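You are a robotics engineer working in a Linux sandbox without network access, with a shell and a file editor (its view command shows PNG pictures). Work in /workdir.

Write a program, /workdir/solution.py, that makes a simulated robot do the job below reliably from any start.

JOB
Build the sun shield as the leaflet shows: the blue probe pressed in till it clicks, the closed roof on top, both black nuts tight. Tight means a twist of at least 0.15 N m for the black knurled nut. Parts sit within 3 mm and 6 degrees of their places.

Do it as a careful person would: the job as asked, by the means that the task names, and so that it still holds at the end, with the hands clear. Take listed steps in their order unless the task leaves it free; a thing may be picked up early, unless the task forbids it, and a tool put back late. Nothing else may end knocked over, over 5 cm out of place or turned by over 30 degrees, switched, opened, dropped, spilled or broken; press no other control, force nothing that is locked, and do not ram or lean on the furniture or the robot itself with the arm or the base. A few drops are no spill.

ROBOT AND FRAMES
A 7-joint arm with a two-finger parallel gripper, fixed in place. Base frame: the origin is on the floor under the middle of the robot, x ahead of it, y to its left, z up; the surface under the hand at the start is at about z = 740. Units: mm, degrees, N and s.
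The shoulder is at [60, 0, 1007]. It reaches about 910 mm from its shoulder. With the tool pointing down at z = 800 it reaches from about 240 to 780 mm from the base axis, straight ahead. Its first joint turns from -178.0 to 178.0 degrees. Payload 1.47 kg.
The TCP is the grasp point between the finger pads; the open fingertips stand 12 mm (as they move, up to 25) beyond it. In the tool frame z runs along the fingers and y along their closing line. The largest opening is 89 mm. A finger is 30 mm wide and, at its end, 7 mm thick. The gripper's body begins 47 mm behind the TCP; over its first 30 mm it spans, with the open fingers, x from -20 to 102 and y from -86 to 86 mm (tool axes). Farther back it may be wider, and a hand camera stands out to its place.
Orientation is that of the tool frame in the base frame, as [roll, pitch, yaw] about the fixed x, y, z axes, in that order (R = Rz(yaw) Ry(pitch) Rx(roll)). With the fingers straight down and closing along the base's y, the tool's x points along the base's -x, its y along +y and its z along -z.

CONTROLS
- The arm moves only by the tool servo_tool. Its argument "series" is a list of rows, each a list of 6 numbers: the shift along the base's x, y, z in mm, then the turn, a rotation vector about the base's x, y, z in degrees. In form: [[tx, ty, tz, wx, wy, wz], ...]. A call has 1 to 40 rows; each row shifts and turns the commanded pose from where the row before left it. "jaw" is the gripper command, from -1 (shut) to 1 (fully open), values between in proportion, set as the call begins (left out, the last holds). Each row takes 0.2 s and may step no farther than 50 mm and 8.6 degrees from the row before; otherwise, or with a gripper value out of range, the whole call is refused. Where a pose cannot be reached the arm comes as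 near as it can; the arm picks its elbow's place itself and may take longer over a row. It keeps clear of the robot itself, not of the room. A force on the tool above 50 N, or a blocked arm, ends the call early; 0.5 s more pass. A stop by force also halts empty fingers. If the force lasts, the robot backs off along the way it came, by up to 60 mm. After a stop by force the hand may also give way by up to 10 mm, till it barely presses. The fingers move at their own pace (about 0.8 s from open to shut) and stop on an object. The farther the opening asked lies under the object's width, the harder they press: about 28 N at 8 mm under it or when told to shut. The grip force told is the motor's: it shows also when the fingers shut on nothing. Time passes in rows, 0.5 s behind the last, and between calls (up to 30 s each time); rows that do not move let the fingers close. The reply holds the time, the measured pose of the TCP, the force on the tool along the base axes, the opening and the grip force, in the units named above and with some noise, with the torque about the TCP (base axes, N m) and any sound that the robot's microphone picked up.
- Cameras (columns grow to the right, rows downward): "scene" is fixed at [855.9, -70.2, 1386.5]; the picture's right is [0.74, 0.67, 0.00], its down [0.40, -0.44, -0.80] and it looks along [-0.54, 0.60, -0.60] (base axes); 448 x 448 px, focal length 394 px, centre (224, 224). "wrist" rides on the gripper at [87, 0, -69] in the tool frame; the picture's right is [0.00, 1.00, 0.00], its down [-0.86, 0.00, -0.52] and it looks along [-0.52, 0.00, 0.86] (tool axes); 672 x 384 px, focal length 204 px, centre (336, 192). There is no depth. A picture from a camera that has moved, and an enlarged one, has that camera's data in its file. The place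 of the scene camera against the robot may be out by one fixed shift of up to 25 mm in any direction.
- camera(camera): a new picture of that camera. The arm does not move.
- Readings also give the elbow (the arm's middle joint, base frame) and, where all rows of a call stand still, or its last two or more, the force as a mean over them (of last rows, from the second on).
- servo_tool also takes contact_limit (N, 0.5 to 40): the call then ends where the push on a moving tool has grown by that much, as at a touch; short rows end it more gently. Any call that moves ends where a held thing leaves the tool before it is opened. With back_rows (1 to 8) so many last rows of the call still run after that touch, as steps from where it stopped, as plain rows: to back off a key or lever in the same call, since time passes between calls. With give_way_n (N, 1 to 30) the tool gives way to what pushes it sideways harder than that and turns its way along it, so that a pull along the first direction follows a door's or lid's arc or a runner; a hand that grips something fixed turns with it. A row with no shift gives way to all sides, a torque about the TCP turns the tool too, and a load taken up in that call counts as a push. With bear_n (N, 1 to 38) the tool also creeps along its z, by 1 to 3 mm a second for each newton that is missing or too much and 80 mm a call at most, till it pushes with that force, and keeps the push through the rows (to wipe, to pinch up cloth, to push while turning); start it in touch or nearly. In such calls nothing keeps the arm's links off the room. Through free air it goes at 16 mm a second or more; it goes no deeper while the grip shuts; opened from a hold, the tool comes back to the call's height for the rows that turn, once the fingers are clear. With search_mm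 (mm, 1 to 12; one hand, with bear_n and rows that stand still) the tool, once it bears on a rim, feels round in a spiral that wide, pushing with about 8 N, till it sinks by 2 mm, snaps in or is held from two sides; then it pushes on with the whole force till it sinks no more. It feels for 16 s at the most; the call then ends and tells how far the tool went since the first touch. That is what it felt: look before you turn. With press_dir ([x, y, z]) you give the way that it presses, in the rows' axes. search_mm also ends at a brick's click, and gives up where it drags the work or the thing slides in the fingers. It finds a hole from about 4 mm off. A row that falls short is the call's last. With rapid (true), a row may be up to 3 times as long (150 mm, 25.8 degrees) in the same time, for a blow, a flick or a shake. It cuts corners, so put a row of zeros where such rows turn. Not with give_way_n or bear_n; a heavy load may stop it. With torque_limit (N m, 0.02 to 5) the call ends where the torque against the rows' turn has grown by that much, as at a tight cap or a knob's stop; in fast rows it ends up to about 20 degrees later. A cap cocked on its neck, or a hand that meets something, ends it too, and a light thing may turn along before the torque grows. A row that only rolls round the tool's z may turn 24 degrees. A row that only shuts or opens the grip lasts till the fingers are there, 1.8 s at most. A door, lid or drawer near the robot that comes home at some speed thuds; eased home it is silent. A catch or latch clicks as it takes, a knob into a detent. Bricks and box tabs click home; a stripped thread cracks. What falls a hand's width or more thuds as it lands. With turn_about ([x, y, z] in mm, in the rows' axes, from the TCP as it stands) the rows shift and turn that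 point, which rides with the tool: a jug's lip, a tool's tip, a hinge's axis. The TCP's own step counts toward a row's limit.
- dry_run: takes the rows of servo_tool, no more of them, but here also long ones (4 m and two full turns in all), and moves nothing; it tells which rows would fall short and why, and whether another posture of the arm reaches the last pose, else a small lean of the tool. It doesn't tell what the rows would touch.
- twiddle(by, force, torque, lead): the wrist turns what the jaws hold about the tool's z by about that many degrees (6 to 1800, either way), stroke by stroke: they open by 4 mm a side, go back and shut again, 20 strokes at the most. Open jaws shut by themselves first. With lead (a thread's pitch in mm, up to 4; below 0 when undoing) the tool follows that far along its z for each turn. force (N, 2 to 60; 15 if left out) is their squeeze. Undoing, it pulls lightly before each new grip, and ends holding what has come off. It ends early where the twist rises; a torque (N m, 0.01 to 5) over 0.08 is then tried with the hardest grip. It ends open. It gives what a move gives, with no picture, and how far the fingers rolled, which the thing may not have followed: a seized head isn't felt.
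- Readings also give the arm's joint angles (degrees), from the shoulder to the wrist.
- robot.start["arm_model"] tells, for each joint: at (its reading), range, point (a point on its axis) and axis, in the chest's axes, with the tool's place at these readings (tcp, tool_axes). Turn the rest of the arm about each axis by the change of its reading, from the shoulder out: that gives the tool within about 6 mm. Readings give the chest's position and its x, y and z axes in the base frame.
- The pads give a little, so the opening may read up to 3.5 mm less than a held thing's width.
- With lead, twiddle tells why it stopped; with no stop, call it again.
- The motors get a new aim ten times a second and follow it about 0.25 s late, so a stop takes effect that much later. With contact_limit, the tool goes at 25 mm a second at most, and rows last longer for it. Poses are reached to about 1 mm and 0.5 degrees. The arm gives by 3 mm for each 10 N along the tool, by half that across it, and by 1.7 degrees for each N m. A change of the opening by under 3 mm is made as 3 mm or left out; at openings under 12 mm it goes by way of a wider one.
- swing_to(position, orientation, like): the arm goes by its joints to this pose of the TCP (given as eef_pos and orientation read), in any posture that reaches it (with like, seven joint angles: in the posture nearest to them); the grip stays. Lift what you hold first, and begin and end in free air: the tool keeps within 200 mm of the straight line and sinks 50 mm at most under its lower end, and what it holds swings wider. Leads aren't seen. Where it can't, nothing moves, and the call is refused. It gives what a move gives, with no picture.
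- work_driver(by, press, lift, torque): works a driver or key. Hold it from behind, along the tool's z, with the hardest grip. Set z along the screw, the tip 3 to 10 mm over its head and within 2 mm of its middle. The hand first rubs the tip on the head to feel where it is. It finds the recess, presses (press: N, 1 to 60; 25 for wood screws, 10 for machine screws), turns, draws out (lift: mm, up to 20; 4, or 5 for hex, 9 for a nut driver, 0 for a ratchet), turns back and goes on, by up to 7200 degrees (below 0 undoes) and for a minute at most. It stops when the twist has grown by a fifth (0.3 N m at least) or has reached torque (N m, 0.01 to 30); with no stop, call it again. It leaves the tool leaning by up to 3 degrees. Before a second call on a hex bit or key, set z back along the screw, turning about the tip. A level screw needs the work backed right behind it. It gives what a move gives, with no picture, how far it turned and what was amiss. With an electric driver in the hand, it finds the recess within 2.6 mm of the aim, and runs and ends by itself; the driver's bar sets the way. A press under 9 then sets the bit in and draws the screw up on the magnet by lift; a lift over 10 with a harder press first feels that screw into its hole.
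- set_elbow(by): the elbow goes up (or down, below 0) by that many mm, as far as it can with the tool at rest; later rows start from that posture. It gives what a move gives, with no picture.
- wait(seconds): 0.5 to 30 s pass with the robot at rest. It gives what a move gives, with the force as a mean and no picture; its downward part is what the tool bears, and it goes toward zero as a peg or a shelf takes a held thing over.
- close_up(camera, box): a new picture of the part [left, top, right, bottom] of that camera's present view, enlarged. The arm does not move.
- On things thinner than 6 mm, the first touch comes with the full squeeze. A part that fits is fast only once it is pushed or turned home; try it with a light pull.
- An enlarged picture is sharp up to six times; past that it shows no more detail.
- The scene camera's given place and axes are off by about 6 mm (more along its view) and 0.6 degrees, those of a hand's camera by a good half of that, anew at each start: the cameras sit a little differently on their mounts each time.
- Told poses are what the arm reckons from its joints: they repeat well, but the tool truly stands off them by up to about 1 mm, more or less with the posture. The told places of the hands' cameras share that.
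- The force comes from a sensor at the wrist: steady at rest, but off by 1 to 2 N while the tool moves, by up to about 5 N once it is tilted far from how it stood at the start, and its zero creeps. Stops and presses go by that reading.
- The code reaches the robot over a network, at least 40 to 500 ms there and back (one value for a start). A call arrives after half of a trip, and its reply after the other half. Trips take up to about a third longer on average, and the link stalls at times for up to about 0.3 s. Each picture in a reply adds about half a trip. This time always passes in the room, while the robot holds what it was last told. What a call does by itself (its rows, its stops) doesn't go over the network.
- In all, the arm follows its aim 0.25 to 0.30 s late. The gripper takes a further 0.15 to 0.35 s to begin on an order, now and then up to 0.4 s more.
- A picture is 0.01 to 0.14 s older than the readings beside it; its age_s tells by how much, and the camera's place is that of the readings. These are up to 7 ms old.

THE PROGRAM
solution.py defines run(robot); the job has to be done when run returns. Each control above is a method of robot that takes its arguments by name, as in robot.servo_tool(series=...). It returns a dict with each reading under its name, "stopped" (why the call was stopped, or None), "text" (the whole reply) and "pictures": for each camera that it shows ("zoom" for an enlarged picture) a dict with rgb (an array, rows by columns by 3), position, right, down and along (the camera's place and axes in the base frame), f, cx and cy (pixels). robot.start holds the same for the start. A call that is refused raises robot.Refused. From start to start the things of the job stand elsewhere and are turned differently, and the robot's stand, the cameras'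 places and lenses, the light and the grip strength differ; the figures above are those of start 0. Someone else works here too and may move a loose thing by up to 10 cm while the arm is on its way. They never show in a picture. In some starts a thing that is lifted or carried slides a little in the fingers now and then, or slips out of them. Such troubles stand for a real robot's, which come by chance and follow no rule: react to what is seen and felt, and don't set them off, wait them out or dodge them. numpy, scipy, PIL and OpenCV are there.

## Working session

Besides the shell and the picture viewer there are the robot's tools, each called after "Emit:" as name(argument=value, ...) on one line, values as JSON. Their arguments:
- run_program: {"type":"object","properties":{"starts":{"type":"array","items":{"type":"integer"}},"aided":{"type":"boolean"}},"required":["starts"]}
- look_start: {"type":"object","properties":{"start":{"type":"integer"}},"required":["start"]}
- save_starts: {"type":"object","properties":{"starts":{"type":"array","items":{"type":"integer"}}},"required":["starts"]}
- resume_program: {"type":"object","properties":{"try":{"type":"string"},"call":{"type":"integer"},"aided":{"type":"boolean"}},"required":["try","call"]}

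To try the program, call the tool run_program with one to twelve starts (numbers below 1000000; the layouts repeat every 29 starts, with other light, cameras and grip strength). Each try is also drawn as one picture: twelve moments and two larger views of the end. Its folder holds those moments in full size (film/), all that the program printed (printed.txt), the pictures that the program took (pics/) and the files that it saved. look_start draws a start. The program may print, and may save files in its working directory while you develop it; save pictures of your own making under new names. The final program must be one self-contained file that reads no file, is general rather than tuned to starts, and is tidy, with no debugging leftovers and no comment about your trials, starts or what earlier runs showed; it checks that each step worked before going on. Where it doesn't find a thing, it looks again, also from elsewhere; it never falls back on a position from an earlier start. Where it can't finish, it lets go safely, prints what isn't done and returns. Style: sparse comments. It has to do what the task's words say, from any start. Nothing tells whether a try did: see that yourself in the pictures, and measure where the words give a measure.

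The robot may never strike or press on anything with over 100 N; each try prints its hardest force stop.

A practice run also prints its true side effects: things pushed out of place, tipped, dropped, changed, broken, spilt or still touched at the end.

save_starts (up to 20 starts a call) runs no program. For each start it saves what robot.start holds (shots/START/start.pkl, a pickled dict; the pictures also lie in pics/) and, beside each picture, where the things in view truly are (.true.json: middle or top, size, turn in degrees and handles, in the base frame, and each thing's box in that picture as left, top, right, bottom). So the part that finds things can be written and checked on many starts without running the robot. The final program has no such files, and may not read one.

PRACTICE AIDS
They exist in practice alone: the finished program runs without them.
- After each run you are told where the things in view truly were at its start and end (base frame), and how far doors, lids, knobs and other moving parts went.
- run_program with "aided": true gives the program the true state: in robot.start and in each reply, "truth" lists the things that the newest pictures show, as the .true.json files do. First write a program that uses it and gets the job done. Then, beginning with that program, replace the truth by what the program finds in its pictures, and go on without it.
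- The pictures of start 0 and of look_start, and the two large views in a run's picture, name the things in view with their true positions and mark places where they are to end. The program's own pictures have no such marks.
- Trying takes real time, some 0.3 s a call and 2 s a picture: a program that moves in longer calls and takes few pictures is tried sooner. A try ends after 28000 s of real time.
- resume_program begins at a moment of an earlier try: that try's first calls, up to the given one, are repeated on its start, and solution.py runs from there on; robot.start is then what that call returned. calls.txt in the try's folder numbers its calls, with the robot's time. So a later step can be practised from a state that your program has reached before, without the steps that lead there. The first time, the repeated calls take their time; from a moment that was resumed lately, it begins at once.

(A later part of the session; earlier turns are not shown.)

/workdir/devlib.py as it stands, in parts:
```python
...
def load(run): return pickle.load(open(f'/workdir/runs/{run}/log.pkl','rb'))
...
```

```bash
cd /workdir && cat src/45_grip.py src/50_job.py
```

```text
# How to spot and fit each kind of part, its radius, and the half sizes of its footprint in its own frame.
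Kind = namedtuple('Kind', 'spot shape radius footprint')
KINDS = {'ring': Kind(spot_shells, ring_shape, 54, [46, 28, np.inf]),
         'roof': Kind(spot_shells, roof_shape, 54, [46, 28, np.inf]),
         'nut': Kind(spot_nuts, nut_shape, 18, [NUT_R, NUT_R, np.inf]),
         'probe': Kind(spot_probes, probe_shape, 30, [np.inf, PROBE_R, CAP_END])}

# A grip that is not `ready` only serves to carry the part to a better place on the bench.
Grip = namedtuple('Grip', 'tool width ready cost')


def hand_points(opening):
    """Points that fill the fingers, linkage, body and camera, in the tool frame."""
    tip, half = tip_reach(opening), opening / 2
    boxes = [((-15, 15), (half, half + 7), (tip - 41, tip)),
             ((-9, 9), (half + 7, half + 14), (tip - 41, tip - 9)),
             ((-15, 15), (half, half + 19), (tip - 60, tip - 41)),
             ((-15, 15), (0, 56 + 0.35 * opening), (-70, -40)),
             ((-21, 29), (0, 52), (-80, -47)),
             ((-58, 40), (0, 52), (-140, -80)),
             ((40, 108), (0, 22), (-125, -66))]
    grids = [np.meshgrid(*(np.linspace(a, b, int((b - a) / 8) + 2) for a, b in box)) for box in boxes]
    points = np.vstack([np.reshape(grid, (3, -1)).T for grid in grids])
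    return np.vstack([points, points * [1, -1, 1]])


def pinch(point, floor, head, tilt, width, inset):
    """The tool pose that closes round `point`, the pads' lowest corner `inset` beside it and at height `floor`."""
    R, lean = attitude(head, tilt), np.sign(tilt)
    corner = np.r_[(point - lean * inset * heading(head))[:2], floor]
    return Pose(corner - R @ [-15 * lean, 0, tip_reach(width)], R)


def grips(kind, pose, bench):
    if kind == 'nut':
        for head in range(0, 360, 15):
            for tilt in TILTS:
                yield Grip(pinch(pose.p, bench + (2 if tilt else 4), head, tilt, 24, 5), 24, True, abs(tilt))
    elif kind == 'probe':
        cap = bearing(pose.R[:, 2])
        yield Grip(pinch(pose.p, bench + 1.5, cap, -22, 15, 17), 15, True, 0)
        for tilt in TILTS:
            for head in (cap, cap + 180):
                yield Grip(pinch(pose.p, bench + 1.5, head, tilt, 15, 5), 15, False, 20 + abs(tilt))
                yield Grip(pinch(pose(3.5 * Z), bench + 1.5, head + 90, tilt, 47, 4), 47, False, 35 + abs(tilt))
    else:
        for head in (pose.yaw, pose.yaw + 180):
            # Off centre, so that the gripper's body fits between the rods.
            yield Grip(pinch(pose.p - 4.5 * heading(head), bench + 2, head, 0, 56, 0), 56, True, 0)
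            for tilt in TILTS:
                for shift in (0, -18, 18):
                    tool = pinch(pose.p + shift * heading(head), bench + 1.5, head, tilt, 56, 4)
                    yield Grip(tool, 56, False, 20 + abs(tilt) + abs(shift) / 2)
                for turn in (0, 45, 90, 135):
                    for x in (ROD_X, -ROD_X):
                        yield Grip(pinch(pose(x * X), bench + 14.7, head + turn, tilt, 12, 2.5), 12, False, 60 + abs(tilt))


class Bench:
    """Moves over the bench and finds things on it."""

    def __init__(self, robot):
        self.robot = robot
        self.arm = Arm(robot)
        self.eye = Eye(robot, self.arm)
        self.level = 740.0
        self.stand = None
        self.stacked = 0
        self.ground = None

    def note(self, *a):
        print(self.arm.reply['t'], *a)

    def point(self, p, height=0.0):
        return np.array([p[0], p[1], self.level + height])

    def side(self, p):
        return bearing(p - self.arm.points[0])

    def above(self, pose):
        """The pose lifted to the safe height, and drawn in as far as the arm's reach demands."""
        height = max(pose.p[2] - self.level, SAFE_H)
        for pull in (0, 12, 24, 40):
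            lifted = Pose(self.point(pose.p - pull * heading(self.side(pose.p)), height), pose.R)
            if self.arm.posture(lifted) is not None:
                return lifted
        return None

    def rise(self):
        arm = self.arm
        if arm.tool.p[2] < self.level + SAFE_H - 5:
            top = self.above(arm.aim) or Pose(self.point(arm.aim.p, SAFE_H), arm.aim.R)
            if np.linalg.norm((top.p - arm.aim.p)[:2]) > 1:
                arm.move(arm.aim.shifted(25 * Z))
            arm.move(top, 25)

    def travel(self, goal):
        """Goes to a pose by way of the safe height, and comes down with care."""
        self.rise()
        top = self.above(goal)
        if top is None:
            raise Retry('a place is out of reach')
        self.arm.swing(top)
        if np.linalg.norm(top.p - goal.p) > 1 and not self.arm.feel(goal, 6):
            raise Retry('the hand met something on its way down')

    def clearance(self, points):
        """The least distance of some points from the stand and what has been built on it."""
        x, y, z = self.stand.inv()(points).T
        rod = np.hypot(np.abs(x) - ROD_X, y) - (NUT_R if self.stacked == 4 else 2)
        solids = [(np.hypot(x, y) - BASE_R, BASE_H + 2), (rod, ROD_H + 2 * (self.stacked == 4)),
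                  (box_distance(x, y, 46, 28, 14), PLATE_H + self.stacked * SHELL_H),
                  (np.hypot(x, y) - 9, SOCKET_H + PLUG_END + CAP_END - 10)]
        return min(np.maximum(distance, z - top).min() for distance, top in solids)

    def workable(self, tool, hand):
        """Whether the hand can come down to a pose, clear of the stand and with its wrist bent."""
        if self.clearance(tool(hand)) < 6:
            return False
        hover = tool.shifted(HOVER * Z)
        postures = [self.arm.posture(tool), self.arm.posture(hover)]
        if any(angles is None or abs(angles[5]) < 15 for angles in postures):
            return False
        top = self.above(hover)
        return top is not None and self.clearance(Pose((top.p + hover.p) / 2, tool.R)(hand)) > 6

    def look_down(self, p, distance):
        """Puts the camera over a place, or as near to that as the arm reaches."""
        for tilt in (16, 26, 36, 46):
            goal = self.eye.facing(self.point(p), attitude(self.side(p), tilt), distance, 16)
            goal.p[2] = max(goal.p[2], self.level + SAFE_H)
            if self.arm.posture(goal) is not None:
                return self.travel(goal)
        raise Retry('a viewpoint is out of reach')

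    def find_stand(self):
        side = self.side(self.arm.tool.p)
        for offset in (0, -35, 35, -70, 70, 0):
            self.travel(Pose(self.point(450 * heading(side + offset), 360), attitude(side + offset, 15)))
            view = self.eye.wide()
            for guess in spot_stands(view, self.point(view.cam.p), 600):
                try:
                    if np.linalg.norm(guess.pose.p[:2]) < 800:
                        return self.calibrate(guess.pose.p)
                except Retry as trouble:
                    print(f'Looking for the stand: {trouble}.')
        raise GiveUp('the stand was not found')

    def calibrate(self, place):
        """Finds the stand and the camera's true mounting together, from views all round."""
        arm, eye = self.arm, self.eye
        side = self.side(place)
        self.travel(eye.facing(place, attitude(side), 300, 5))
        stand = next(spot_stands(eye.close(place, 130), place, 90), None)
        if stand is None:
            raise Retry('it is not where it seemed to be')
        stand = stand.pose
        out, left = heading(side), heading(side + 90)
        over = stand(SAFE_H * Z) - 40 * out
        views, fingers = [], []
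        arm.jaws(20)
        for shift, turn, tilt in ((0, 0, 0), (-90 * left, 0, 0), (-40 * left, -90, 0), (70 * out, -125, 0),
                                  (70 * out, 125, 0), (40 * left, 90, 0), (90 * left, 0, 0), (-50 * out, 0, 20)):
            self.travel(Pose(over + shift, attitude(side + turn, tilt)))
            views.append(eye.close(stand(30 * Z), 62))
            if abs(turn) >= 90:
                view = eye.close(arm.tool([12, 0, 20]), 14)
                behind = view.sample(view.classes, view.tool([[[14, y, 32] for y in range(-24, 25, 4)]]))
                if behind[..., DARK].mean() < 0.1:
                    fingers.append((view, finger_shape(arm.width)))

        def scene(x):
            mount, pose = eye.told_mount.nudged(x[:6]), stand.nudged(np.r_[x[6:9], 0, 0, x[9]])
            return ([(v, v.tool @ mount, pose, stand_shape) for v in views]
                    + [(v, v.tool @ mount, v.tool, shape) for v, shape in fingers])

        x, match = adjust(scene, [3, 3, 5, 0.2, 0.2, 0.2, 20, 20, 20, 10], (10, 7, 4, 2, 1.2, 0.8))
        self.note('calibrate', x, match, len(fingers))
        if match < 0.55:
            raise Retry('the views of it do not agree')
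        eye.mount = eye.told_mount.nudged(x[:6])
        self.stand = stand.nudged(np.r_[x[6:9], 0, 0, x[9]])
        self.level = self.stand.p[2]
        self.note('stand', self.stand.p, self.stand.yaw)

    def shell_seat(self, index):
        return self.stand.shifted((PLATE_H + index * SHELL_H) * Z)

    def view_stand(self, head):
        self.travel(self.eye.facing(self.stand.p, attitude(head, 4), 300, 4))
        return self.eye.close(self.stand(60 * Z), 62)

    def track_stand(self, head):
        """The stand is loose, so it is measured again before each part goes on."""
        view = self.view_stand(head)
        for _ in range(2):
            stand, match = fit_lying(view, base_shape if self.stacked else plate_shape, self.stand)
            if match > 0.4:
                break
            found = next(spot_stands(self.eye.wide(), self.stand.p, 200), None)
            if found is None:
                raise Retry('the stand is out of sight')
            self.stand = flat(found.pose.p, self.stand.yaw)
            view = self.view_stand(head)
        else:
            raise Retry('the stand cannot be made out')
        self.note('track', self.stand.inv()(stand.p), wrap(stand.yaw - self.stand.yaw), match)
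        self.stand = flat(stand.p, self.stand.yaw if self.stacked else stand.yaw)
        if self.stacked:
            shell, match = fit_lying(view, roof_shape, self.shell_seat(self.stacked - 1))
            turn = wrap(shell.yaw - self.stand.yaw)
            self.note('   top', self.stand.inv()(shell.p), turn, match)
            if match > 0.4:
                self.stand = flat(stand.p, shell.yaw - np.clip(turn, -0.6, 0.6))

    def search(self, kind):
        """Yields loose parts of a kind, each with a map of its neighbourhood, from one viewpoint after another."""
        out, left = heading(self.side(self.stand.p)), heading(self.side(self.stand.p) + 90)
        for shift in (0 * out, 130 * out, 220 * left, -140 * left, -110 * out, 400 * left - 100 * out):
            self.look_down(self.stand.p + shift, 420)
            view = self.eye.wide()
            self.ground = Ground(view, self.stand.p + shift, 420)
            parts = [p for p in KINDS[kind].spot(view, self.stand.p + shift, 420) if p.kind == kind]
            parts = [(np.linalg.norm((p.pose.p - self.stand.p)[:2]), p) for p in parts]
            for distance, part in sorted(parts, key=lambda entry: entry[0] + 2000 * max(0.85 - entry[1].score, 0)):
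                if distance > 50 and np.linalg.norm((part.pose.p - self.arm.points[0])[:2]) < 880:
                    self.look_down(part.pose.p, 295)
                    part = self.locate(part, 0.55)
                    if part:
                        yield part, Ground(self.eye.wide(), self.point(part.pose.p), 150)

    def locate(self, part, floor):
        kind = KINDS[part.kind]
        pose, match = fit_lying(self.eye.close(part.pose(5 * Z), kind.radius + 8), kind.shape, part.pose)
        self.note('locate', part.kind, pose.p, pose.p - part.pose.p, match)
        if part.kind == 'nut':
            pose = Pose(pose.p, part.pose.R)
        return Part(part.kind, pose, match) if match > floor else None


class Hand:
    """Picks parts up, keeps track of how they sit in the fingers, and puts them down."""

    def __init__(self, bench):
        self.bench, self.arm, self.eye = bench, bench.arm, bench.eye
        self.note = bench.note
        self.part = self.grip = self.held = None
        self.failed = []

    def holding(self):
        return self.held is not None and self.arm.width > 5

    def fetch(self, kind):
        for _ in range(3):
            part, ground = next(self.bench.search(kind), (None, None))
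            if part is None:
                raise GiveUp(f'no loose {kind} was found')
            self.pick(part, self.choose_grip(part, ground))
            if self.grip.ready:
                return
            self.put_down()
        raise Retry(f'the {kind} could not be taken the right way')

    def choose_grip(self, part, ground):
        bench, options = self.bench, []
        for grip in grips(part.kind, part.pose, bench.level):
            hand = hand_points(grip.width + SPARE)
            points = grip.tool(hand)
            low = points[points[:, 2] < bench.level + 16]
            low = low[np.any(np.abs(part.pose.inv()(low)) > np.add(KINDS[part.kind].footprint, 5), axis=1)]
            crowding = min(ground.at(ground.clutter, low).sum(), 8)
            overhang = min(ground.at(ground.inland, grip.tool([[108, 0, -66]]))[0], 60)
            awkward = abs(wrap(grip.tool.yaw - bench.side(part.pose.p)))
            tried = sum(np.linalg.norm(grip.tool.p - t.p) < 8 and np.linalg.norm(rotvec(grip.tool.R @ t.R.T)) < 20
                        for t in self.failed)
            options.append((grip.cost + 12 * crowding + overhang / 10 + awkward / 45 + 25 * tried, grip, hand))
        for cost, grip, hand in sorted(options, key=lambda option: option[0]):
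            if bench.workable(grip.tool, hand):
                self.note('grip', part.kind, grip.width, grip.ready, grip.cost, round(cost, 1), grip.tool.yaw)
                return grip
        raise Retry(f'the {part.kind} lies out of reach')

    def pick(self, part, grip):
        arm, bench = self.arm, self.bench
        arm.jaws(grip.width + SPARE)
        self.failed.append(grip.tool)
        held = grip.tool.inv() @ part.pose
        bench.travel(grip.tool.shifted(HOVER * Z))
        for height in (20, 0, None):
            seen = bench.locate(part, 0.4)
            if seen is None or np.linalg.norm(seen.pose.p - part.pose.p) > 4:
                self.failed.pop()
                raise Retry(f'the {part.kind} has moved')
            part, grip = seen, grip._replace(tool=seen.pose @ held.inv())
            if height is not None and not arm.feel(grip.tool.shifted(height * Z), 5, 4) and arm.tool.p[2] > grip.tool.p[2] + 1.5:
                raise Retry('the fingers met something')
        self.part, self.grip, self.held = part, grip, arm.tool.inv() @ part.pose
        arm.jaws(0)
        if abs(arm.width - grip.width) > 4:
            self.release()
            raise Retry(f'the fingers missed the {part.kind}')
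        arm.move(arm.aim.shifted(25 * Z), 8)
        if not self.holding():
            raise Retry(f'the {part.kind} stayed on the bench')
        self.failed.pop()

    def measure(self):
        """Sees how the part sits in the fingers now."""
        kind, round_part = KINDS[self.part.kind], self.part.kind in ('nut', 'probe')
        if not self.holding():
            raise Retry(f'the {self.part.kind} slipped out')
        view = self.eye.close((self.arm.tool @ self.held)(5 * Z), kind.radius + 6)

        def moved(x):
            return Pose(self.held.p + x[:3], rot(x[3:]) @ self.held.R)

        x, match = adjust(lambda x: [(view, view.cam, view.tool @ moved(x), kind.shape)],
                          [5, 0.5, 4, 0.5, 8, 0.3 if round_part else 1], (8, 4, 2, 1.2, 0.7))
        self.note('held', moved(x).p, x, match)
        self.bench.robot.log[-1]['fit'] = (self.part.kind, (view.tool @ moved(x)).p, (view.tool @ moved(x)).R)
        if match < 0.4:
            raise Retry(f'the {self.part.kind} sits badly in the fingers')
        self.held = moved(x)

    def release(self):
        self.arm.jaws(max(self.arm.width, self.grip.width) + SPARE)
        self.held = None

    def free_places(self):
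        """Yields tool poses that put the held part on bare bench, where it can be taken for assembly."""
        bench, ground, part = self.bench, self.bench.ground, self.part
        hand = hand_points(self.grip.width + SPARE)
        radius = np.linalg.norm((ground.points - self.arm.points[0])[..., :2], axis=2)
        nearness = 2 - np.linalg.norm(ground.points - part.pose.p, axis=2) / 1000
        free = (ground.room > KINDS[part.kind].radius + 22) & (radius > 380) & (radius < 670)
        for _, place, _ in ground.peaks(nearness * free, 0, 30):
            for turn in (0, 45, -45, 90, -90, 135, -135, 180):
                carry = flat(place * [1, 1, 0], turn) @ Pose(part.pose.p * [-1, -1, 0])
                ready = (g for g in grips(part.kind, carry @ part.pose, bench.level) if g.ready)
                if (bench.workable(carry @ self.grip.tool, hand)
                        and any(bench.workable(g.tool, hand_points(g.width + SPARE)) for g in ready)):
                    yield carry @ self.grip.tool
                    break

    def put_down(self):
        for tool in islice(self.free_places(), 4):
            self.bench.travel(tool.shifted(HOVER * Z))
            self.arm.feel(tool.shifted(-2 * Z), 4, 3)
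            self.note('put down', tool.p, self.arm.tool.p - tool.p)
            if not self.holding() or self.arm.tool.p[2] < tool.p[2] + 8:
                self.release()
                return self.bench.rise()
        raise GiveUp(f'there is no room to put the {self.part.kind} down')


class Assembly:
    def __init__(self, robot):
        self.robot = robot
        self.bench = Bench(robot)
        self.hand = Hand(self.bench)
        self.arm, self.eye = self.bench.arm, self.bench.eye
        self.note = self.bench.note

    def along_rods(self):
        """The hand's heading along the line of the rods that is the shorter turn from its present one."""
        yaw = self.bench.stand.yaw
        return min((yaw, yaw + 180), key=lambda head: abs(wrap(head - self.arm.tool.yaw)))

    def upright(self, place, head):
        """A seat at `place` for the held round part, rolled so that the hand points towards `head`."""
        R = attitude(head) @ self.hand.held.R
        swing = np.cross(R[:, 2], Z)
        angle = np.degrees(np.arctan2(np.linalg.norm(swing), R[2, 2]))
        return Pose(place, rot(angle * unit(swing + 1e-12)) @ R)

    def height(self):
        """The held part's height over the bench."""
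        return (self.arm.tool @ self.hand.held).p[2] - self.bench.level

    def enter(self, seat, mouth):
        """Brings the held part over its seat and feels for the way in, which it meets at height `mouth`."""
        arm, hand = self.arm, self.hand

        def tool(height, dx=0, dy=0, turn=0):
            place = self.bench.point(seat.p + self.bench.stand.R @ [dx, dy, 0], height)
            return Pose(place, rot(turn * Z) @ seat.R) @ hand.held.inv()

        hand.measure()
        self.bench.travel(tool(mouth + 14))
        arm.tare()
        for offset in SEARCH:
            hand.measure()
            arm.settle(tool(mouth + 2.5, *offset))
            arm.feel(arm.aim.shifted(-9 * Z), 4, 1.5)
            self.note('enter', offset, self.bench.stand.inv()((arm.tool @ hand.held).p), arm.force - arm.idle)
            if self.height() < mouth - 2.5:
                return
            arm.move(arm.aim.shifted(5 * Z))
        raise Retry(f'the {hand.part.kind} did not find its way in')

    def sink(self, height, limit):
        self.arm.lower(self.arm.tool.p[2] + height - self.height(), limit)
        self.note('sink', self.bench.stand.inv()((self.arm.tool @ self.hand.held).p), self.arm.force - self.arm.idle)

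    def seated(self, kind, seat, view):
        """The part's pose if it is seen near its seat, else None."""
        pose, match = fit(view, KINDS[kind].shape, seat, [2, 2, 4, 1, 1, 2], (5, 2.5, 1.2, 0.7))
        self.note('seated?', kind, self.bench.stand.inv()(pose.p), rotvec(pose.R @ seat.R.T), match)
        self.robot.log[-1]['fit'] = (kind, pose.p, pose.R)
        off = pose.p - seat.p
        return pose if match > 0.4 and np.linalg.norm(off[:2]) < 3 and pose.R[2, 2] > 0.99 else None

    def insert_probe(self):
        arm, bench, hand = self.arm, self.bench, self.hand
        side = bench.side(bench.stand.p)
        head = min((bench.stand.yaw + 90, bench.stand.yaw - 90), key=lambda h: abs(wrap(h - side)))
        hand.fetch('probe')
        bench.track_stand(head)
        self.enter(self.upright(bench.stand.p, head), SOCKET_H + PLUG_END)
        self.sink(SOCKET_H + 6, 5)
        hand.measure()
        self.sink(SOCKET_H + 4, 12)
        hand.measure()
        print(arm.heard)
        hand.release()
        arm.move(arm.aim.shifted(-30 * heading(head) + 10 * Z), 10)
        self.seated('probe', self.upright2(), self.eye.close(bench.stand(70 * Z), 35))
        bench.rise()
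        arm.jaws(0)
        G = Pose(bench.stand((SOCKET_H + 10 + CAP_END + tip_reach(0) + 15) * Z), attitude(self.along_rods()))
        bench.travel(G)
        for lim in (4, 15, 30):
            arm.feel(G.shifted(-30 * Z), lim, 1.5)
            self.note('press', lim, bench.stand.inv()(arm.tool([0, 0, tip_reach(0)])), arm.force, arm.heard)
        bench.rise()
        return True

    def upright2(self):
        return self.bench.stand.shifted((SOCKET_H + 10) * Z)

    def stack(self, kind):
        arm, bench, hand = self.arm, self.bench, self.hand
        hand.fetch(kind)
        head = self.along_rods()
        bench.track_stand(head)
        seat = bench.shell_seat(bench.stacked)
        if (seat @ hand.held.inv()).R[:, 0] @ heading(head) < 0:
            seat = flat(seat.p, seat.yaw + 180)
        self.enter(seat, ROD_H)
        self.sink(seat.p[2] - bench.level - 3, 5)
        hand.release()
        pose = self.seated(kind, seat, bench.view_stand(head))
        bench.stacked += 1
        return True

    def fasten(self, x):
        arm, bench, hand = self.arm, self.bench, self.hand
        hand.fetch('nut')
        side = bench.side(bench.stand.p)
        bench.track_stand(side)
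        hand.measure()
        seats = [self.upright(bench.stand([x, 0, ROD_H]), side + turn) for turn in (0, 45, -45, 90, -90)]
        seat = next(s for s in seats if bench.workable(s @ hand.held.inv(), hand_points(24)[:1]))
        self.enter(seat, ROD_H)
        self.sink(ROOF_TOP, 4)
        nut = Pose((arm.tool @ hand.held).p)
        hand.release()
        if arm.tool.R[2, 2] > -0.995:
            bench.travel(pinch(nut.p, nut.p[2] + 20, side, 0, 24, 0))
        for _ in range(12):
            nut = self.seated('nut', nut, self.eye.close(nut(8 * Z), 22))
            nut = Pose(nut.p)
            arm.settle(pinch(nut.p, nut.p[2] + 4, side, 0, 24, 0))
            reply = arm.read(self.robot.twiddle(by=360, torque=TORQUE, lead=PITCH))
            arm.aim = arm.tool
            nut = nut.shifted(-PITCH * Z)
            if 'rose to the torque' in reply['text']:
                break
        self.seated('nut', nut, self.eye.close(nut(8 * Z), 22))
        bench.rise()
        return True

    def attempt(self, name, action):
        for _ in range(ATTEMPTS):
            try:
                if self.hand.holding():
                    self.hand.put_down()
                self.hand.held = None
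                if action():
                    return
            except Retry as trouble:
                print(f'{name}: {trouble}; trying again.')
        raise GiveUp('too many attempts failed')

    def build(self):
        self.bench.find_stand()
        self.attempt('probe', self.insert_probe)
        for kind in ('ring', 'ring', 'ring', 'roof'):
            self.attempt(kind, lambda: self.stack(kind))
        for x in (ROD_X, -ROD_X):
            self.attempt('nut', lambda: self.fasten(x))
```

```bash
cd /workdir && cat dev.py exp.py devlib.py ov.py show.py
```

```text
# ---- development harness ----
import pickle
np.set_printoptions(precision=2,suppress=True,linewidth=200)
SKIP=('t','eef_pos','orientation','ft_force','wrist_torque','grip_width','finger_force','joint angles','elbow','chest position','chest axes',"joints allow a turn about the tool's z of",'mean force')
class Spy:
    def __init__(s,robot):
        s._r=robot; s.start=robot.start; s.Refused=robot.Refused; s.log=[]; s.state=robot.start; s.n=0; s.out=open('trace.txt','w'); s.truth=robot.start.get('truth'); s.job=None
    def __getattr__(s,name):
        def call(**kw):
            import sys
            r=getattr(s._r,name)(**kw); s.n+=1
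            fr=sys._getframe(1); st=[]
            while fr and len(st)<4: st.append(fr.f_code.co_name); fr=fr.f_back
            if r.get('truth') is not None: s.truth=r['truth']
            if 'eef_pos' in r:
                s.state=r; extra=[l for l in r['text'].split('\n') if l.split(':')[0] not in SKIP]
                o={k:(np.round(v,2).tolist() if not isinstance(v,(str,bool)) else v) for k,v in kw.items() if k not in('series','position','orientation','like')}
                print(s.n,r['t'],name[:5],'<'.join(st[:3]),o or '',r['eef_pos'],r['orientation'],'F',r.get('mean force',r['ft_force']),r['wrist_torque'],'w',r['grip_width'],r['finger_force'],np.round(r['joint angles']).astype(int),extra or '',file=s.out,flush=True)
            for k,p in r['pictures'].items():
                m=s.job.eye.mount if s.job else None
                s.log.append(dict(n=s.n,tag='%d %s'%(s.n,st[2] if st[1] in('close','wide') else st[1]),pic=p,state={k:v for k,v in s.state.items() if k!='pictures'},truth=r.get('truth'),mount=m and (m.p,m.R),told=m and (s.job.eye.told_mount.p,s.job.eye.told_mount.R)))
                print(s.n,'   pic',len(s.log)-1,'<'.join(st[:3]),file=s.out,flush=True)
            return r
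        return call
    def save(s): pickle.dump(s.log,open('log.pkl','wb'))
def run(robot):
    spy=Spy(robot); job=Assembly(spy); spy.job=job
    try:
        job.build()
    finally:
        spy.save()
import pickle,json,glob,sys
exec(''.join(open(f).read() for f in sorted(glob.glob('/workdir/src/[1-8]*.py'))))
from show import grid
np.set_printoptions(precision=2,suppress=True,linewidth=200)
def load(run): return pickle.load(open(f'/workdir/runs/{run}/log.pkl','rb'))
def mkview(l):
    tool=Eye.told(l['pic'])@Pose(*l['told']).inv()
    v=View(l['pic'],tool@Pose(*l['mount'])); v.tool=tool; return v
def overlay(v,pose,shape,im=None,col=(255,0,0),up=1):
    if im is None: im=cv2.resize(v.rgb.astype('u1'),None,fx=up,fy=up,interpolation=cv2.INTER_CUBIC)
    for e in shape(pose.inv()(v.cam.p)):
        if len(e.points):
            for q in (v.pixels(pose(e.points))+.5)*up-.5: cv2.circle(im,(int(q[0]*16),int(q[1]*16)),16,col,-1,cv2.LINE_AA,4)
    return im
from devlib import *
L=load(sys.argv[1]); idx=eval(sys.argv[2]); ims=[]
for i in idx:
    l=L[i]; im=l['pic']['rgb']
    if 'fit' in l: k,p,R=l['fit']; im=overlay(mkview(l),Pose(p,R),KINDS[k].shape)
    ims.append(im)
grid(ims,'pics/a.png',int(sys.argv[3]) if len(sys.argv)>3 else 3,float(sys.argv[4]) if len(sys.argv)>4 else .7,[f"{i} {L[i]['tag']}" for i in idx])
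import pickle,sys,numpy as np,cv2
from PIL import Image
def grid(ims,out,cols=3,scale=1,labels=None):
    ims=[cv2.resize(np.ascontiguousarray(i),None,fx=scale,fy=scale,interpolation=cv2.INTER_AREA if scale<1 else cv2.INTER_CUBIC) for i in ims]
    h=max(i.shape[0] for i in ims);w=max(i.shape[1] for i in ims)
    W=np.zeros((h*((len(ims)+cols-1)//cols),w*cols,3),'u1')
    for k,i in enumerate(ims):
        i=i.copy(); cv2.putText(i,str(labels[k] if labels else k),(2,12),0,.45,(255,0,255))
        W[k//cols*h:k//cols*h+i.shape[0],k%cols*w:k%cols*w+i.shape[1]]=i
    Image.fromarray(W).save(out)
if __name__=='__main__':
    L=pickle.load(open(sys.argv[1],'rb'))
    idx=eval(sys.argv[2]) if len(sys.argv)>2 else range(len(L))
    grid([L[i]['pic']['rgb'] for i in idx],'pics/a.png',int(sys.argv[3]) if len(sys.argv)>3 else 3,float(sys.argv[4]) if len(sys.argv)>4 else 1,[f"{i} {L[i]['tag']}" for i in idx])
```

```bash
cd /workdir && cat runs/012_start8/printed.txt | head -80; tail -60 runs/012_start8/trace.txt | cut -c1-330
```

```text
28.0 calibrate [ 0.37  1.46 -6.35  0.32  0.11  0.21  2.77  3.4   0.16  0.11] 0.8904024767801858 4
28.0 stand [453.36 494.04 740.16] -44.88577994067988
32.0 locate probe [642.54 407.59 747.66] [-0.83  2.55  0.  ] 1.0
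32.0 grip probe 15 True 0 8.4 -71.0716417312199
42.1 locate probe [642.73 407.26 747.66] [ 0.2  -0.33  0.  ] 0.8636363636363636
44.4 locate probe [643.04 406.99 747.66] [ 0.31 -0.27  0.  ] 0.6511627906976745
46.4 locate probe [642.38 409.09 747.66] [-0.67  2.09  0.  ] 0.4772727272727273
54.0 track [-0.32  0.35  0.  ] -0.01987932740001952 0.9744897959183674
54.0 held [-2.2  -0.12 23.88] [ 2.67  0.38 -2.05 -0.02  0.17 -0.01] 0.29069767441860467
probe: the probe sits badly in the fingers; trying again.
66.7 put down [425.58 378.35 770.39] [0.22 0.35 0.01]
75.4 locate probe [413.85 388.13 747.66] [-1.54  1.61  0.  ] 1.0
75.4 grip probe 15 True 0 2.6 -70.51209509150962
85.2 locate probe [414.76 388.09 747.66] [ 0.91 -0.04  0.  ] 0.9655172413793104
87.4 locate probe [414.63 388.79 747.66] [-0.13  0.7   0.  ] 0.6896551724137931
89.4 locate probe [414.31 388.83 747.66] [-0.31  0.04  0.  ] 0.48863636363636365
96.9 track [0.24 0.02 0.  ] 0.11720040095616469 0.9744897959183674
96.9 held [-1.71  0.07 22.96] [ 1.27  0.01 -2.66 -0.02  0.34 -0.01] 0.27586206896551724
probe: the probe sits badly in the fingers; trying again.
110.6 put down [343.6  538.55 770.39] [-0.2   0.35 -0.69]
119.6 locate probe [355.52 542.22 747.66] [1.95 0.86 0.  ] 1.0
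119.6 grip probe 15 True 0 3.0 -162.00806567576424
129.9 locate probe [355.1  541.63 747.66] [-0.42 -0.59  0.  ] 0.9885057471264368
132.1 locate probe [355.58 541.73 747.66] [0.48 0.09 0.  ] 0.9545454545454546
134.1 locate probe [355.82 541.79 747.66] [0.24 0.06 0.  ] 0.5681818181818182
142.7 track [ 0.16 -0.19  0.  ] -0.01724739693037236 0.9693877551020408
142.7 held [-1.55  0.13 22.96] [ 2.27  0.19 -2.62  0.    0.79  0.  ] 0.3103448275862069
probe: the probe sits badly in the fingers; trying again.
156.2 put down [255.74 574.56 770.39] [-0.14 -0.06 -0.59]
164.7 locate probe [267.82 578.36 747.66] [2.26 1.24 0.  ] 1.0
164.7 grip probe 15 True 0 4.5 -162.4671427679175
174.8 locate probe [267.57 577.84 747.66] [-0.25 -0.52  0.  ] 0.9772727272727273
177.0 locate probe [267.48 577.64 747.66] [-0.08 -0.2   0.  ] 0.9540229885057471
179.0 locate probe [268.07 577.94 747.66] [0.58 0.29 0.  ] 0.5465116279069767
186.8 track [-0.36 -0.01  0.  ] -0.020836487060250874 0.9693877551020408
186.8 held [ 0.37  0.02 21.71] [ 3.79  0.01 -3.75 -0.04  2.04 -0.04] 0.47126436781609193
196.3 held [ 2.73  0.26 19.12] [ 2.36  0.24 -2.59  0.    1.59  0.  ] 0.4772727272727273
201.5 enter (0, 0, 0) [-0.14  2.7  83.02] [ 0.16 -0.05  1.08]
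202.4 held [ 1.55  0.42 20.66] [-1.18  0.16  1.54  0.02 -5.93  0.02] 0.5057471264367817
207.2 enter (0, 0, 0) [ 0.53 -0.39 80.86] [-0.24  0.15  1.78]
208.0 held [-1.    0.24 23.26] [-2.56 -0.18  2.6  -0.03 -2.32 -0.03] 0.5402298850574713
210.7 enter (0, 1.1, 0) [ 0.39  1.29 77.61] [ 0.06 -0.45  0.88]
211.5 held [-1.71  0.22 24.02] [-0.7  -0.02  0.75 -0.   -0.45 -0.  ] 0.5747126436781609
215.0 enter (0, -1.1, 0) [ 1.03 -1.21 75.8 ] [-0.34 -2.35  0.58]
215.8 held [-1.8   0.23 23.97] [-0.1   0.01 -0.05 -0.04 -1.58 -0.05] 0.5681818181818182
218.8 enter (1.1, 0, 0) [ 0.66 -0.23 76.66] [-0.14 -0.15 -0.02]
219.6 held [-3.45  0.27 24.44] [-1.65  0.04  0.46 -0.   -0.72 -0.  ] 0.6022727272727273
222.5 enter (-1.1, 0, 0) [-1.47  0.26 76.23] [-0.24 -0.25  0.38]
223.3 held [-3.66  0.28 24.68] [-0.2   0.02  0.24 -0.03 -0.09 -0.03] 0.6022727272727273
228.7 enter (0, 0, 1.2) [-0.06  0.04 75.55] [-0.24 -0.45  0.58]
229.6 held [-3.87  0.29 24.89] [-0.21  0.    0.22 -0.01 -0.11 -0.02] 0.5909090909090909
233.3 enter (0, 0, -1.2) [ 0.03  0.19 75.03] [-0.44 -0.35  0.48]
234.2 held [-3.69  0.32 24.69] [ 0.18  0.03 -0.2  -0.03  0.11 -0.04] 0.5747126436781609
237.1 enter (1.4, 1.4, 0) [ 1.71  2.08 76.05] [-0.04 -0.35  0.58]
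237.9 held [-3.67  0.31 24.59] [ 0.03 -0.01 -0.1  -0.01 -0.1  -0.01] 0.6022727272727273
240.7 enter (-1.4, -1.4, 0) [-1.42 -0.83 75.89] [ 0.26 -0.15  1.08]
241.6 held [-3.84  0.31 24.89] [-0.17 -0.    0.29 -0.01  0.   -0.01] 0.6136363636363636
247.5 enter (1.4, -1.4, 0) [ 1.12 -0.97 73.78] [-0.34 -0.25  1.28]
252.5 sink [ 1.34 -0.75 72.22] [ 0.09 -0.05  0.16]
252.5 held [-3.83  0.3  24.57] [ 0.01 -0.02 -0.32  0.01 -1.85  0.01] 0.6590909090909091
258.3 sink [ 1.03 -1.02 70.41] [0.47 0.5  1.4 ]
258.3 held [-3.71  0.3  24.35] [ 0.12  0.   -0.21 -0.   -0.48 -0.  ] 0.625
[]
261.2 seated? probe [ 0.79 -0.25 71.55] [ 0.19  0.56 -0.  ] 0.9770114942528736
274.6 press 4 [-0.2   0.6  98.43] [-0.4 -0.2  0.6] []
277.4 press 15 [ 0.76  4.61 97.53] [-0.3  0.2 -0.2] ['heard: snap']
280.8 press 30 [-0.58  8.88 94.14] [-1.6 -1.8 17.8] ['heard: snap']
probe: a move fell short; trying again.
Traceback (most recent call last):
  File "solution.py", line 1117, in run
    job.build()
    ~~~~~~~~~^^
  File "solution.py", line 1080, in build
    self.attempt('probe', self.insert_probe)
    ~~~~~~~~~~~~^^^^^^^^^^^^^^^^^^^^^^^^^^^^
  File "solution.py", line 1072, in attempt
151    pic 52 close<measure<enter
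152 224.3 servo move<settle<enter  [437.0, 478.0, 829.6] [-177.8, -77.8, 44.5] F [-0.3, -0.4, -0.4] [0.02, -0.05, 0.01] w 14.5 27.1 [ 54  52   1 126   9 -76  -1] 
153 225.2 servo move<settle<enter  [436.9, 478.0, 829.5] [-177.8, -77.8, 44.4] F [-0.2, -0.3, -0.4] [0.03, -0.05, 0.02] w 14.5 26.9 [ 54  52   1 126   9 -76  -1] 
154 226.0 servo move<settle<enter  [438.4, 477.0, 828.6] [-177.8, -77.8, 44.5] F [-0.2, -0.4, -0.2] [0.01, -0.03, 0.03] w 14.5 26.9 [ 54  52   1 126   8 -76  -1] 
155 226.9 servo move<settle<enter  [437.2, 478.0, 829.7] [-177.7, -77.8, 44.4] F [-0.2, -0.5, -0.5] [0.05, -0.06, 0.03] w 14.5 27.1 [ 54  52   1 126   9 -76  -1] 
156 228.7 servo feel<enter<insert_probe {'contact_limit': 4} [437.1, 477.6, 824.5] [-177.8, -77.8, 44.5] F [-0.4, -0.5, 0.2] [-0.03, -0.01, -0.01] w 14.5 27.0 [ 54  53   1 125   9 -76  -1] ["stopped in row 6: the force on the tool changed by as much as was asked; the commanded pose now lies on the row's line, as far along as the
157 229.6 servo move<enter<insert_probe  [437.0, 477.8, 829.8] [-177.7, -77.8, 44.4] F [-0.6, -0.3, -0.5] [0.04, -0.07, -0.02] w 14.5 26.9 [ 54  52   1 126   9 -76  -1] 
158    pic 53 close<measure<enter
159 230.6 servo move<settle<enter  [436.0, 478.3, 829.5] [-176.0, -78.1, 40.4] F [-0.4, -0.2, -0.2] [0.0, -0.03, -0.01] w 14.5 26.8 [ 55  52   2 125  12 -76  -2] 
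160 231.4 servo move<settle<enter  [436.2, 478.1, 829.4] [-176.0, -78.1, 40.5] F [-0.3, -0.4, -0.5] [0.04, -0.06, 0.02] w 14.5 27.5 [ 55  52   2 125  12 -76  -1] 
161 233.3 servo feel<enter<insert_probe {'contact_limit': 4} [436.5, 478.1, 824.1] [-176.0, -78.1, 40.5] F [-0.6, -0.4, 0.1] [0.01, -0.06, -0.03] w 14.5 27.3 [ 55  53   2 125  12 -77  -1] ["stopped in row 6: the force on the tool changed by as much as was asked; the commanded pose now lies on the row's line, as far along as the 
162 234.2 servo move<enter<insert_probe  [436.4, 477.9, 829.1] [-176.0, -78.0, 40.5] F [-0.3, -0.2, -0.3] [0.02, -0.04, -0.01] w 14.5 27.1 [ 55  52   2 125  12 -76  -2] 
163    pic 54 close<measure<enter
164 235.2 servo move<settle<enter  [439.3, 477.8, 829.1] [-176.0, -78.1, 41.5] F [-0.6, -0.4, -0.2] [0.01, -0.04, -0.02] w 14.5 26.8 [ 54  52   2 125  10 -76  -1] 
165 237.1 servo feel<enter<insert_probe {'contact_limit': 4} [439.4, 478.1, 824.9] [-175.9, -78.1, 41.4] F [-0.2, -0.4, 0.2] [0.03, -0.05, 0.03] w 14.5 27.2 [ 54  53   2 125  10 -76  -1] ["stopped in row 6: the force on the tool changed by as much as was asked; the commanded pose now lies on the row's line, as far along as the t
166 237.9 servo move<enter<insert_probe  [439.3, 477.9, 829.4] [-176.0, -78.1, 41.5] F [-0.6, -0.3, -0.3] [0.02, -0.06, -0.03] w 14.5 26.9 [ 54  52   2 125  10 -76  -1] 
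167    pic 55 close<measure<enter
168 238.9 servo move<settle<enter  [435.2, 478.5, 829.3] [-176.0, -78.1, 41.5] F [-0.5, -0.3, -0.1] [0.0, -0.03, -0.01] w 14.5 26.5 [ 55  52   2 126  11 -76  -1] 
169 240.7 servo feel<enter<insert_probe {'contact_limit': 4} [435.2, 478.3, 824.7] [-175.9, -78.1, 41.4] F [0.1, -0.2, 0.7] [-0.02, 0.0, 0.03] w 14.5 27.2 [ 55  53   2 125  11 -77  -1] ["stopped in row 6: the force on the tool changed by as much as was asked; the commanded pose now lies on the row's line, as far along as the too
170 241.6 servo move<enter<insert_probe  [435.2, 478.3, 829.7] [-176.0, -78.0, 41.5] F [-0.1, -0.3, -0.1] [0.0, -0.03, 0.02] w 14.5 26.6 [ 55  52   2 126  11 -76  -1] 
171    pic 56 close<measure<enter
172 242.6 servo move<settle<enter  [437.5, 475.5, 829.7] [-176.0, -78.1, 41.4] F [-0.2, 0.0, -0.4] [0.01, -0.05, -0.02] w 14.5 27.0 [ 54  52   2 126  10 -76  -1] 
173 243.4 servo move<settle<enter  [436.2, 476.4, 829.4] [-175.9, -78.1, 41.5] F [-0.3, -0.3, -0.2] [0.01, -0.03, 0.01] w 14.5 26.6 [ 54  52   2 126  10 -76  -1] 
174 244.3 servo move<settle<enter  [437.6, 475.3, 829.1] [-176.0, -78.1, 41.5] F [-0.3, -0.3, -0.2] [0.01, -0.03, 0.0] w 14.5 27.0 [ 54  52   2 126  10 -76  -1] 
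175 245.1 servo move<settle<enter  [437.4, 476.3, 829.3] [-175.9, -78.1, 41.4] F [-0.2, -0.4, -0.2] [0.02, -0.03, 0.02] w 14.5 27.3 [ 54  52   2 126  10 -76  -1] 
176 247.5 servo feel<enter<insert_probe {'contact_limit': 4} [436.7, 476.2, 822.7] [-175.8, -78.4, 41.3] F [-0.5, -0.3, 0.9] [0.0, -0.03, -0.01] w 14.5 27.4 [ 54  54   2 125  10 -77  -1] ["stopped in row 6: the force on the tool changed by as much as was asked; the commanded pose now lies on the row's line, as far along as the t
177 248.7 servo feel<lower<sink {'contact_limit': 5} [437.2, 476.1, 821.0] [-176.2, -77.8, 42.2] F [0.3, 0.1, -1.1] [-0.01, -0.01, 0.04] w 14.5 27.1 [ 54  54   2 125   9 -77  -1] ["stopped in row 3: the force on the tool changed by as much as was asked; the commanded pose now lies on the row's line, as far along as the tool got"
178 250.0 servo hold_still<lower<sink  [437.2, 476.2, 821.1] [-176.1, -77.8, 42.1] F [0.12, 0.19, -2.3] [-0.04, 0.02, 0.02] w 14.5 26.6 [ 54  54   2 125  10 -77  -1] 
179 251.2 servo feel<lower<sink {'contact_limit': 5} [437.2, 476.1, 821.3] [-176.1, -77.9, 42.1] F [-0.4, -0.5, -0.3] [-0.01, -0.02, 0.02] w 14.5 26.9 [ 54  54   2 125   9 -77  -1] ["stopped in row 3: the force on the tool changed by as much as was asked; the commanded pose now lies on the row's line, as far along as the tool go
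180 252.5 servo hold_still<lower<sink  [437.2, 476.1, 821.3] [-176.1, -78.0, 42.1] F [-0.07, -0.1, -0.22] [0.01, -0.03, 0.01] w 14.5 26.8 [ 54  54   2 125   9 -77  -1] 
181    pic 57 close<measure<insert_probe
182 254.3 servo feel<lower<sink {'contact_limit': 12} [436.8, 476.1, 819.3] [-176.0, -78.4, 41.9] F [0.3, 0.8, 0.0] [0.02, -0.06, -0.03] w 14.5 26.9 [ 54  54   2 125  10 -78  -1] ["stopped in row 4: the force on the tool changed by as much as was asked; the commanded pose now lies on the row's line, as far along as the tool got"
183 255.5 servo hold_still<lower<sink  [437.0, 476.3, 819.6] [-176.4, -77.8, 42.3] F [0.22, 0.64, 0.75] [0.01, -0.04, -0.01] w 14.5 27.2 [ 54  54   2 125  10 -77  -1] 
184 257.1 servo feel<lower<sink {'contact_limit': 12} [436.9, 476.2, 819.2] [-176.2, -78.4, 42.1] F [0.1, 0.4, 1.0] [0.0, -0.03, 0.0] w 14.5 27.3 [ 54  54   2 124  10 -78  -1] ["stopped in row 4: the force on the tool changed by as much as was asked; the commanded pose now lies on the row's line, as far along as the tool got"]
185 258.3 servo hold_still<lower<sink  [437.0, 476.4, 819.5] [-176.6, -77.8, 42.5] F [0.31, 0.45, 1.02] [0.04, -0.06, 0.02] w 14.5 26.8 [ 54  54   2 125  10 -77  -1] 
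186    pic 58 close<measure<insert_probe
187 259.7 servo hold_still<jaws<release {'jaw': -0.46} [436.8, 476.2, 818.6] [-176.6, -77.8, 42.5] F [-0.21, -0.2, 0.59] [-0.01, -0.01, 0.02] w 24.4 0.1 [ 54  54   2 125  10 -77  -1] 
188 261.2 servo move<insert_probe<attempt  [415.7, 455.4, 828.5] [-176.6, -77.8, 42.5] F [-0.6, -0.2, -0.1] [0.02, -0.05, -0.03] w 24.4 0.1 [ 54  51   3 132  10 -80  -1] 
189    pic 59 close<insert_probe<attempt
190 263.2 servo move<rise<insert_probe  [415.4, 454.7, 944.8] [-176.6, -77.7, 42.6] F [-0.7, -0.2, 0.0] [0.01, -0.05, -0.05] w 24.4 0.0 [ 54  27   4 142  12 -67  -4] 
191 264.6 servo hold_still<jaws<insert_probe {'jaw': -1.0} [415.6, 454.7, 945.0] [-176.6, -77.8, 42.5] F [-0.6, -0.15, -0.01] [-0.02, -0.02, -0.05] w 0.0 21.8 [ 54  27   4 142  12 -67  -4] 
192 268.2 swing swing<travel<insert_probe  [453.9, 493.7, 944.7] [180.0, 0.0, -44.8] F [-0.2, -0.1, 0.2] [0.01, -0.05, 0.0] w 0.0 21.9 [52 34  0 74  0 72 96] 
193 271.8 servo feel<travel<insert_probe {'contact_limit': 6} [453.5, 493.9, 873.3] [180.0, 0.1, -44.7] F [0.0, -0.1, 0.1] [0.02, -0.01, 0.0] w 0.0 21.5 [52 36  0 81  0 62 96] 
194 274.6 servo feel<insert_probe<attempt {'contact_limit': 4} [453.6, 494.9, 862.8] [180.0, 0.1, -44.7] F [-0.4, -0.2, 0.6] [0.02, -0.01, 0.0] w 0.0 22.4 [52 37  0 82  0 61 96] ["stopped in row 11: the force on the tool changed by as much as was asked; the commanded pose now lies on the row's line, as far along as the tool got"
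195 277.4 servo feel<insert_probe<attempt {'contact_limit': 15} [456.9, 496.8, 861.9] [-179.2, 0.2, -44.8] F [-0.3, 0.2, -0.2] [-0.02, -0.04, 0.0] w 0.0 22.1 [51 38  0 82  0 60 96] ['heard: snap', "stopped in row 11: the force on the tool changed by as much as was asked; the commanded pose now lies on the row's line, as far alon
196 280.8 servo feel<insert_probe<attempt {'contact_limit': 30} [458.7, 500.5, 858.5] [-178.3, 0.2, -44.7] F [-1.6, -1.8, 17.8] [-0.07, -0.01, 0.0] w 0.0 22.0 [52 38  0 82  0 58 96] 
197 282.2 servo move<rise<insert_probe  [456.3, 497.5, 930.3] [-179.2, 0.2, -44.7] F [-0.1, 0.0, -0.6] [0.01, -0.01, 0.0] w 0.0 22.0 [52 34  0 76  0 69 96] 
198 283.1 servo move<rise<travel  [456.0, 497.7, 944.7] [-179.2, 0.2, -44.7] F [-0.3, 0.1, 0.3] [-0.01, -0.04, 0.0] w 0.0 21.9 [52 34  0 74  0 71 96] 
199 285.8 swing swing<travel<look_down  [412.9, 444.5, 1063.8] [179.9, -15.9, 51.6] F [-0.4, 0.2, -0.2] [-0.02, -0.07, -0.02] w 0.0 22.1 [ 47   5   4 100   0  59   0] 
200    pic 60 wide<search<fetch
201 288.1 swing swing<travel<look_down  [494.2, 546.5, 1062.6] [180.0, -16.0, 51.6] F [-0.2, 0.1, -0.1] [0.0, -0.05, -0.01] w 0.0 21.9 [51 35  0 58  0 72  0] 
202    pic 61 wide<search<fetch
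203 291.2 swing swing<travel<look_down  [260.1, 570.9, 1063.5] [179.9, -15.8, 70.4] F [-0.4, 0.1, -0.2] [-0.01, -0.06, -0.02] w 0.0 21.8 [68 12  3 91 -1 61  1] 
204    pic 62 wide<search<fetch
205 293.9 swing swing<travel<look_down  [514.6, 365.8, 1062.9] [180.0, -16.0, 38.8] F [0.1, 0.1, -0.2] [-0.02, -0.01, -0.01] w 0.0 21.9 [40  8 -1 97  0 59  0] 
206    pic 63 wide<search<fetch
207 296.1 swing swing<travel<look_down  [345.2, 358.2, 1063.9] [-179.9, -16.2, 51.2] F [-0.1, 0.2, 0.3] [-0.04, -0.01, -0.01] w 0.0 21.9 [ 52 -17   0 123   0  57   0] 
208    pic 64 wide<search<fetch
209 298.9 swing swing<travel<look_down  [77.0, 600.9, 1063.5] [180.0, -16.0, 88.4] F [0.2, -0.3, -0.2] [0.05, 0.03, 0.01] w 0.0 22.1 [86 11  3 92 -1 60  0] 
210    pic 65 wide<search<fetch
```

```bash
cd /workdir && python3 - <<'E'
from devlib import *
L=load('012_start8')
for i,l in enumerate(L): print(i,l['tag'],'fit' in l)
E
python3 ov.py 012_start8 "[i for i,l in enumerate(L) if 'fit' in l][:9]" 3 0.7
```

```text
0 2 find_stand False
1 4 calibrate False
2 7 calibrate False
3 9 calibrate False
4 11 calibrate False
5 12 calibrate False
6 14 calibrate False
7 15 calibrate False
8 17 calibrate False
9 18 calibrate False
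10 20 calibrate False
11 21 calibrate False
12 23 calibrate False
13 25 calibrate False
14 27 search False
15 29 locate False
16 30 search False
17 34 locate False
18 36 locate False
19 38 locate False
20 43 view_stand False
21 44 measure True
22 51 search False
23 53 locate False
24 54 search False
25 58 locate False
26 60 locate False
27 62 locate False
28 67 view_stand False
29 68 measure True
30 75 search False
31 77 locate False
32 78 search False
33 82 locate False
34 84 locate False
35 86 locate False
36 91 view_stand False
37 92 measure True
38 99 search False
39 101 locate False
40 102 search False
41 106 locate False
42 108 locate False
43 110 locate False
44 115 view_stand False
45 116 measure True
46 120 measure True
47 127 measure True
48 134 measure True
49 138 measure True
50 143 measure True
51 147 measure True
52 151 measure True
53 158 measure True
54 163 measure True
55 167 measure True
56 171 measure True
57 181 measure True
58 186 measure True
59 189 insert_probe True
60 200 search False
61 202 search False
62 204 search False
63 206 search False
64 208 search False
65 210 search False
```

```bash
cd /workdir && python3 ov.py 012_start8 "[17,19,21,45,54,59]" 2 1.0
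```

```text
(no output)
```

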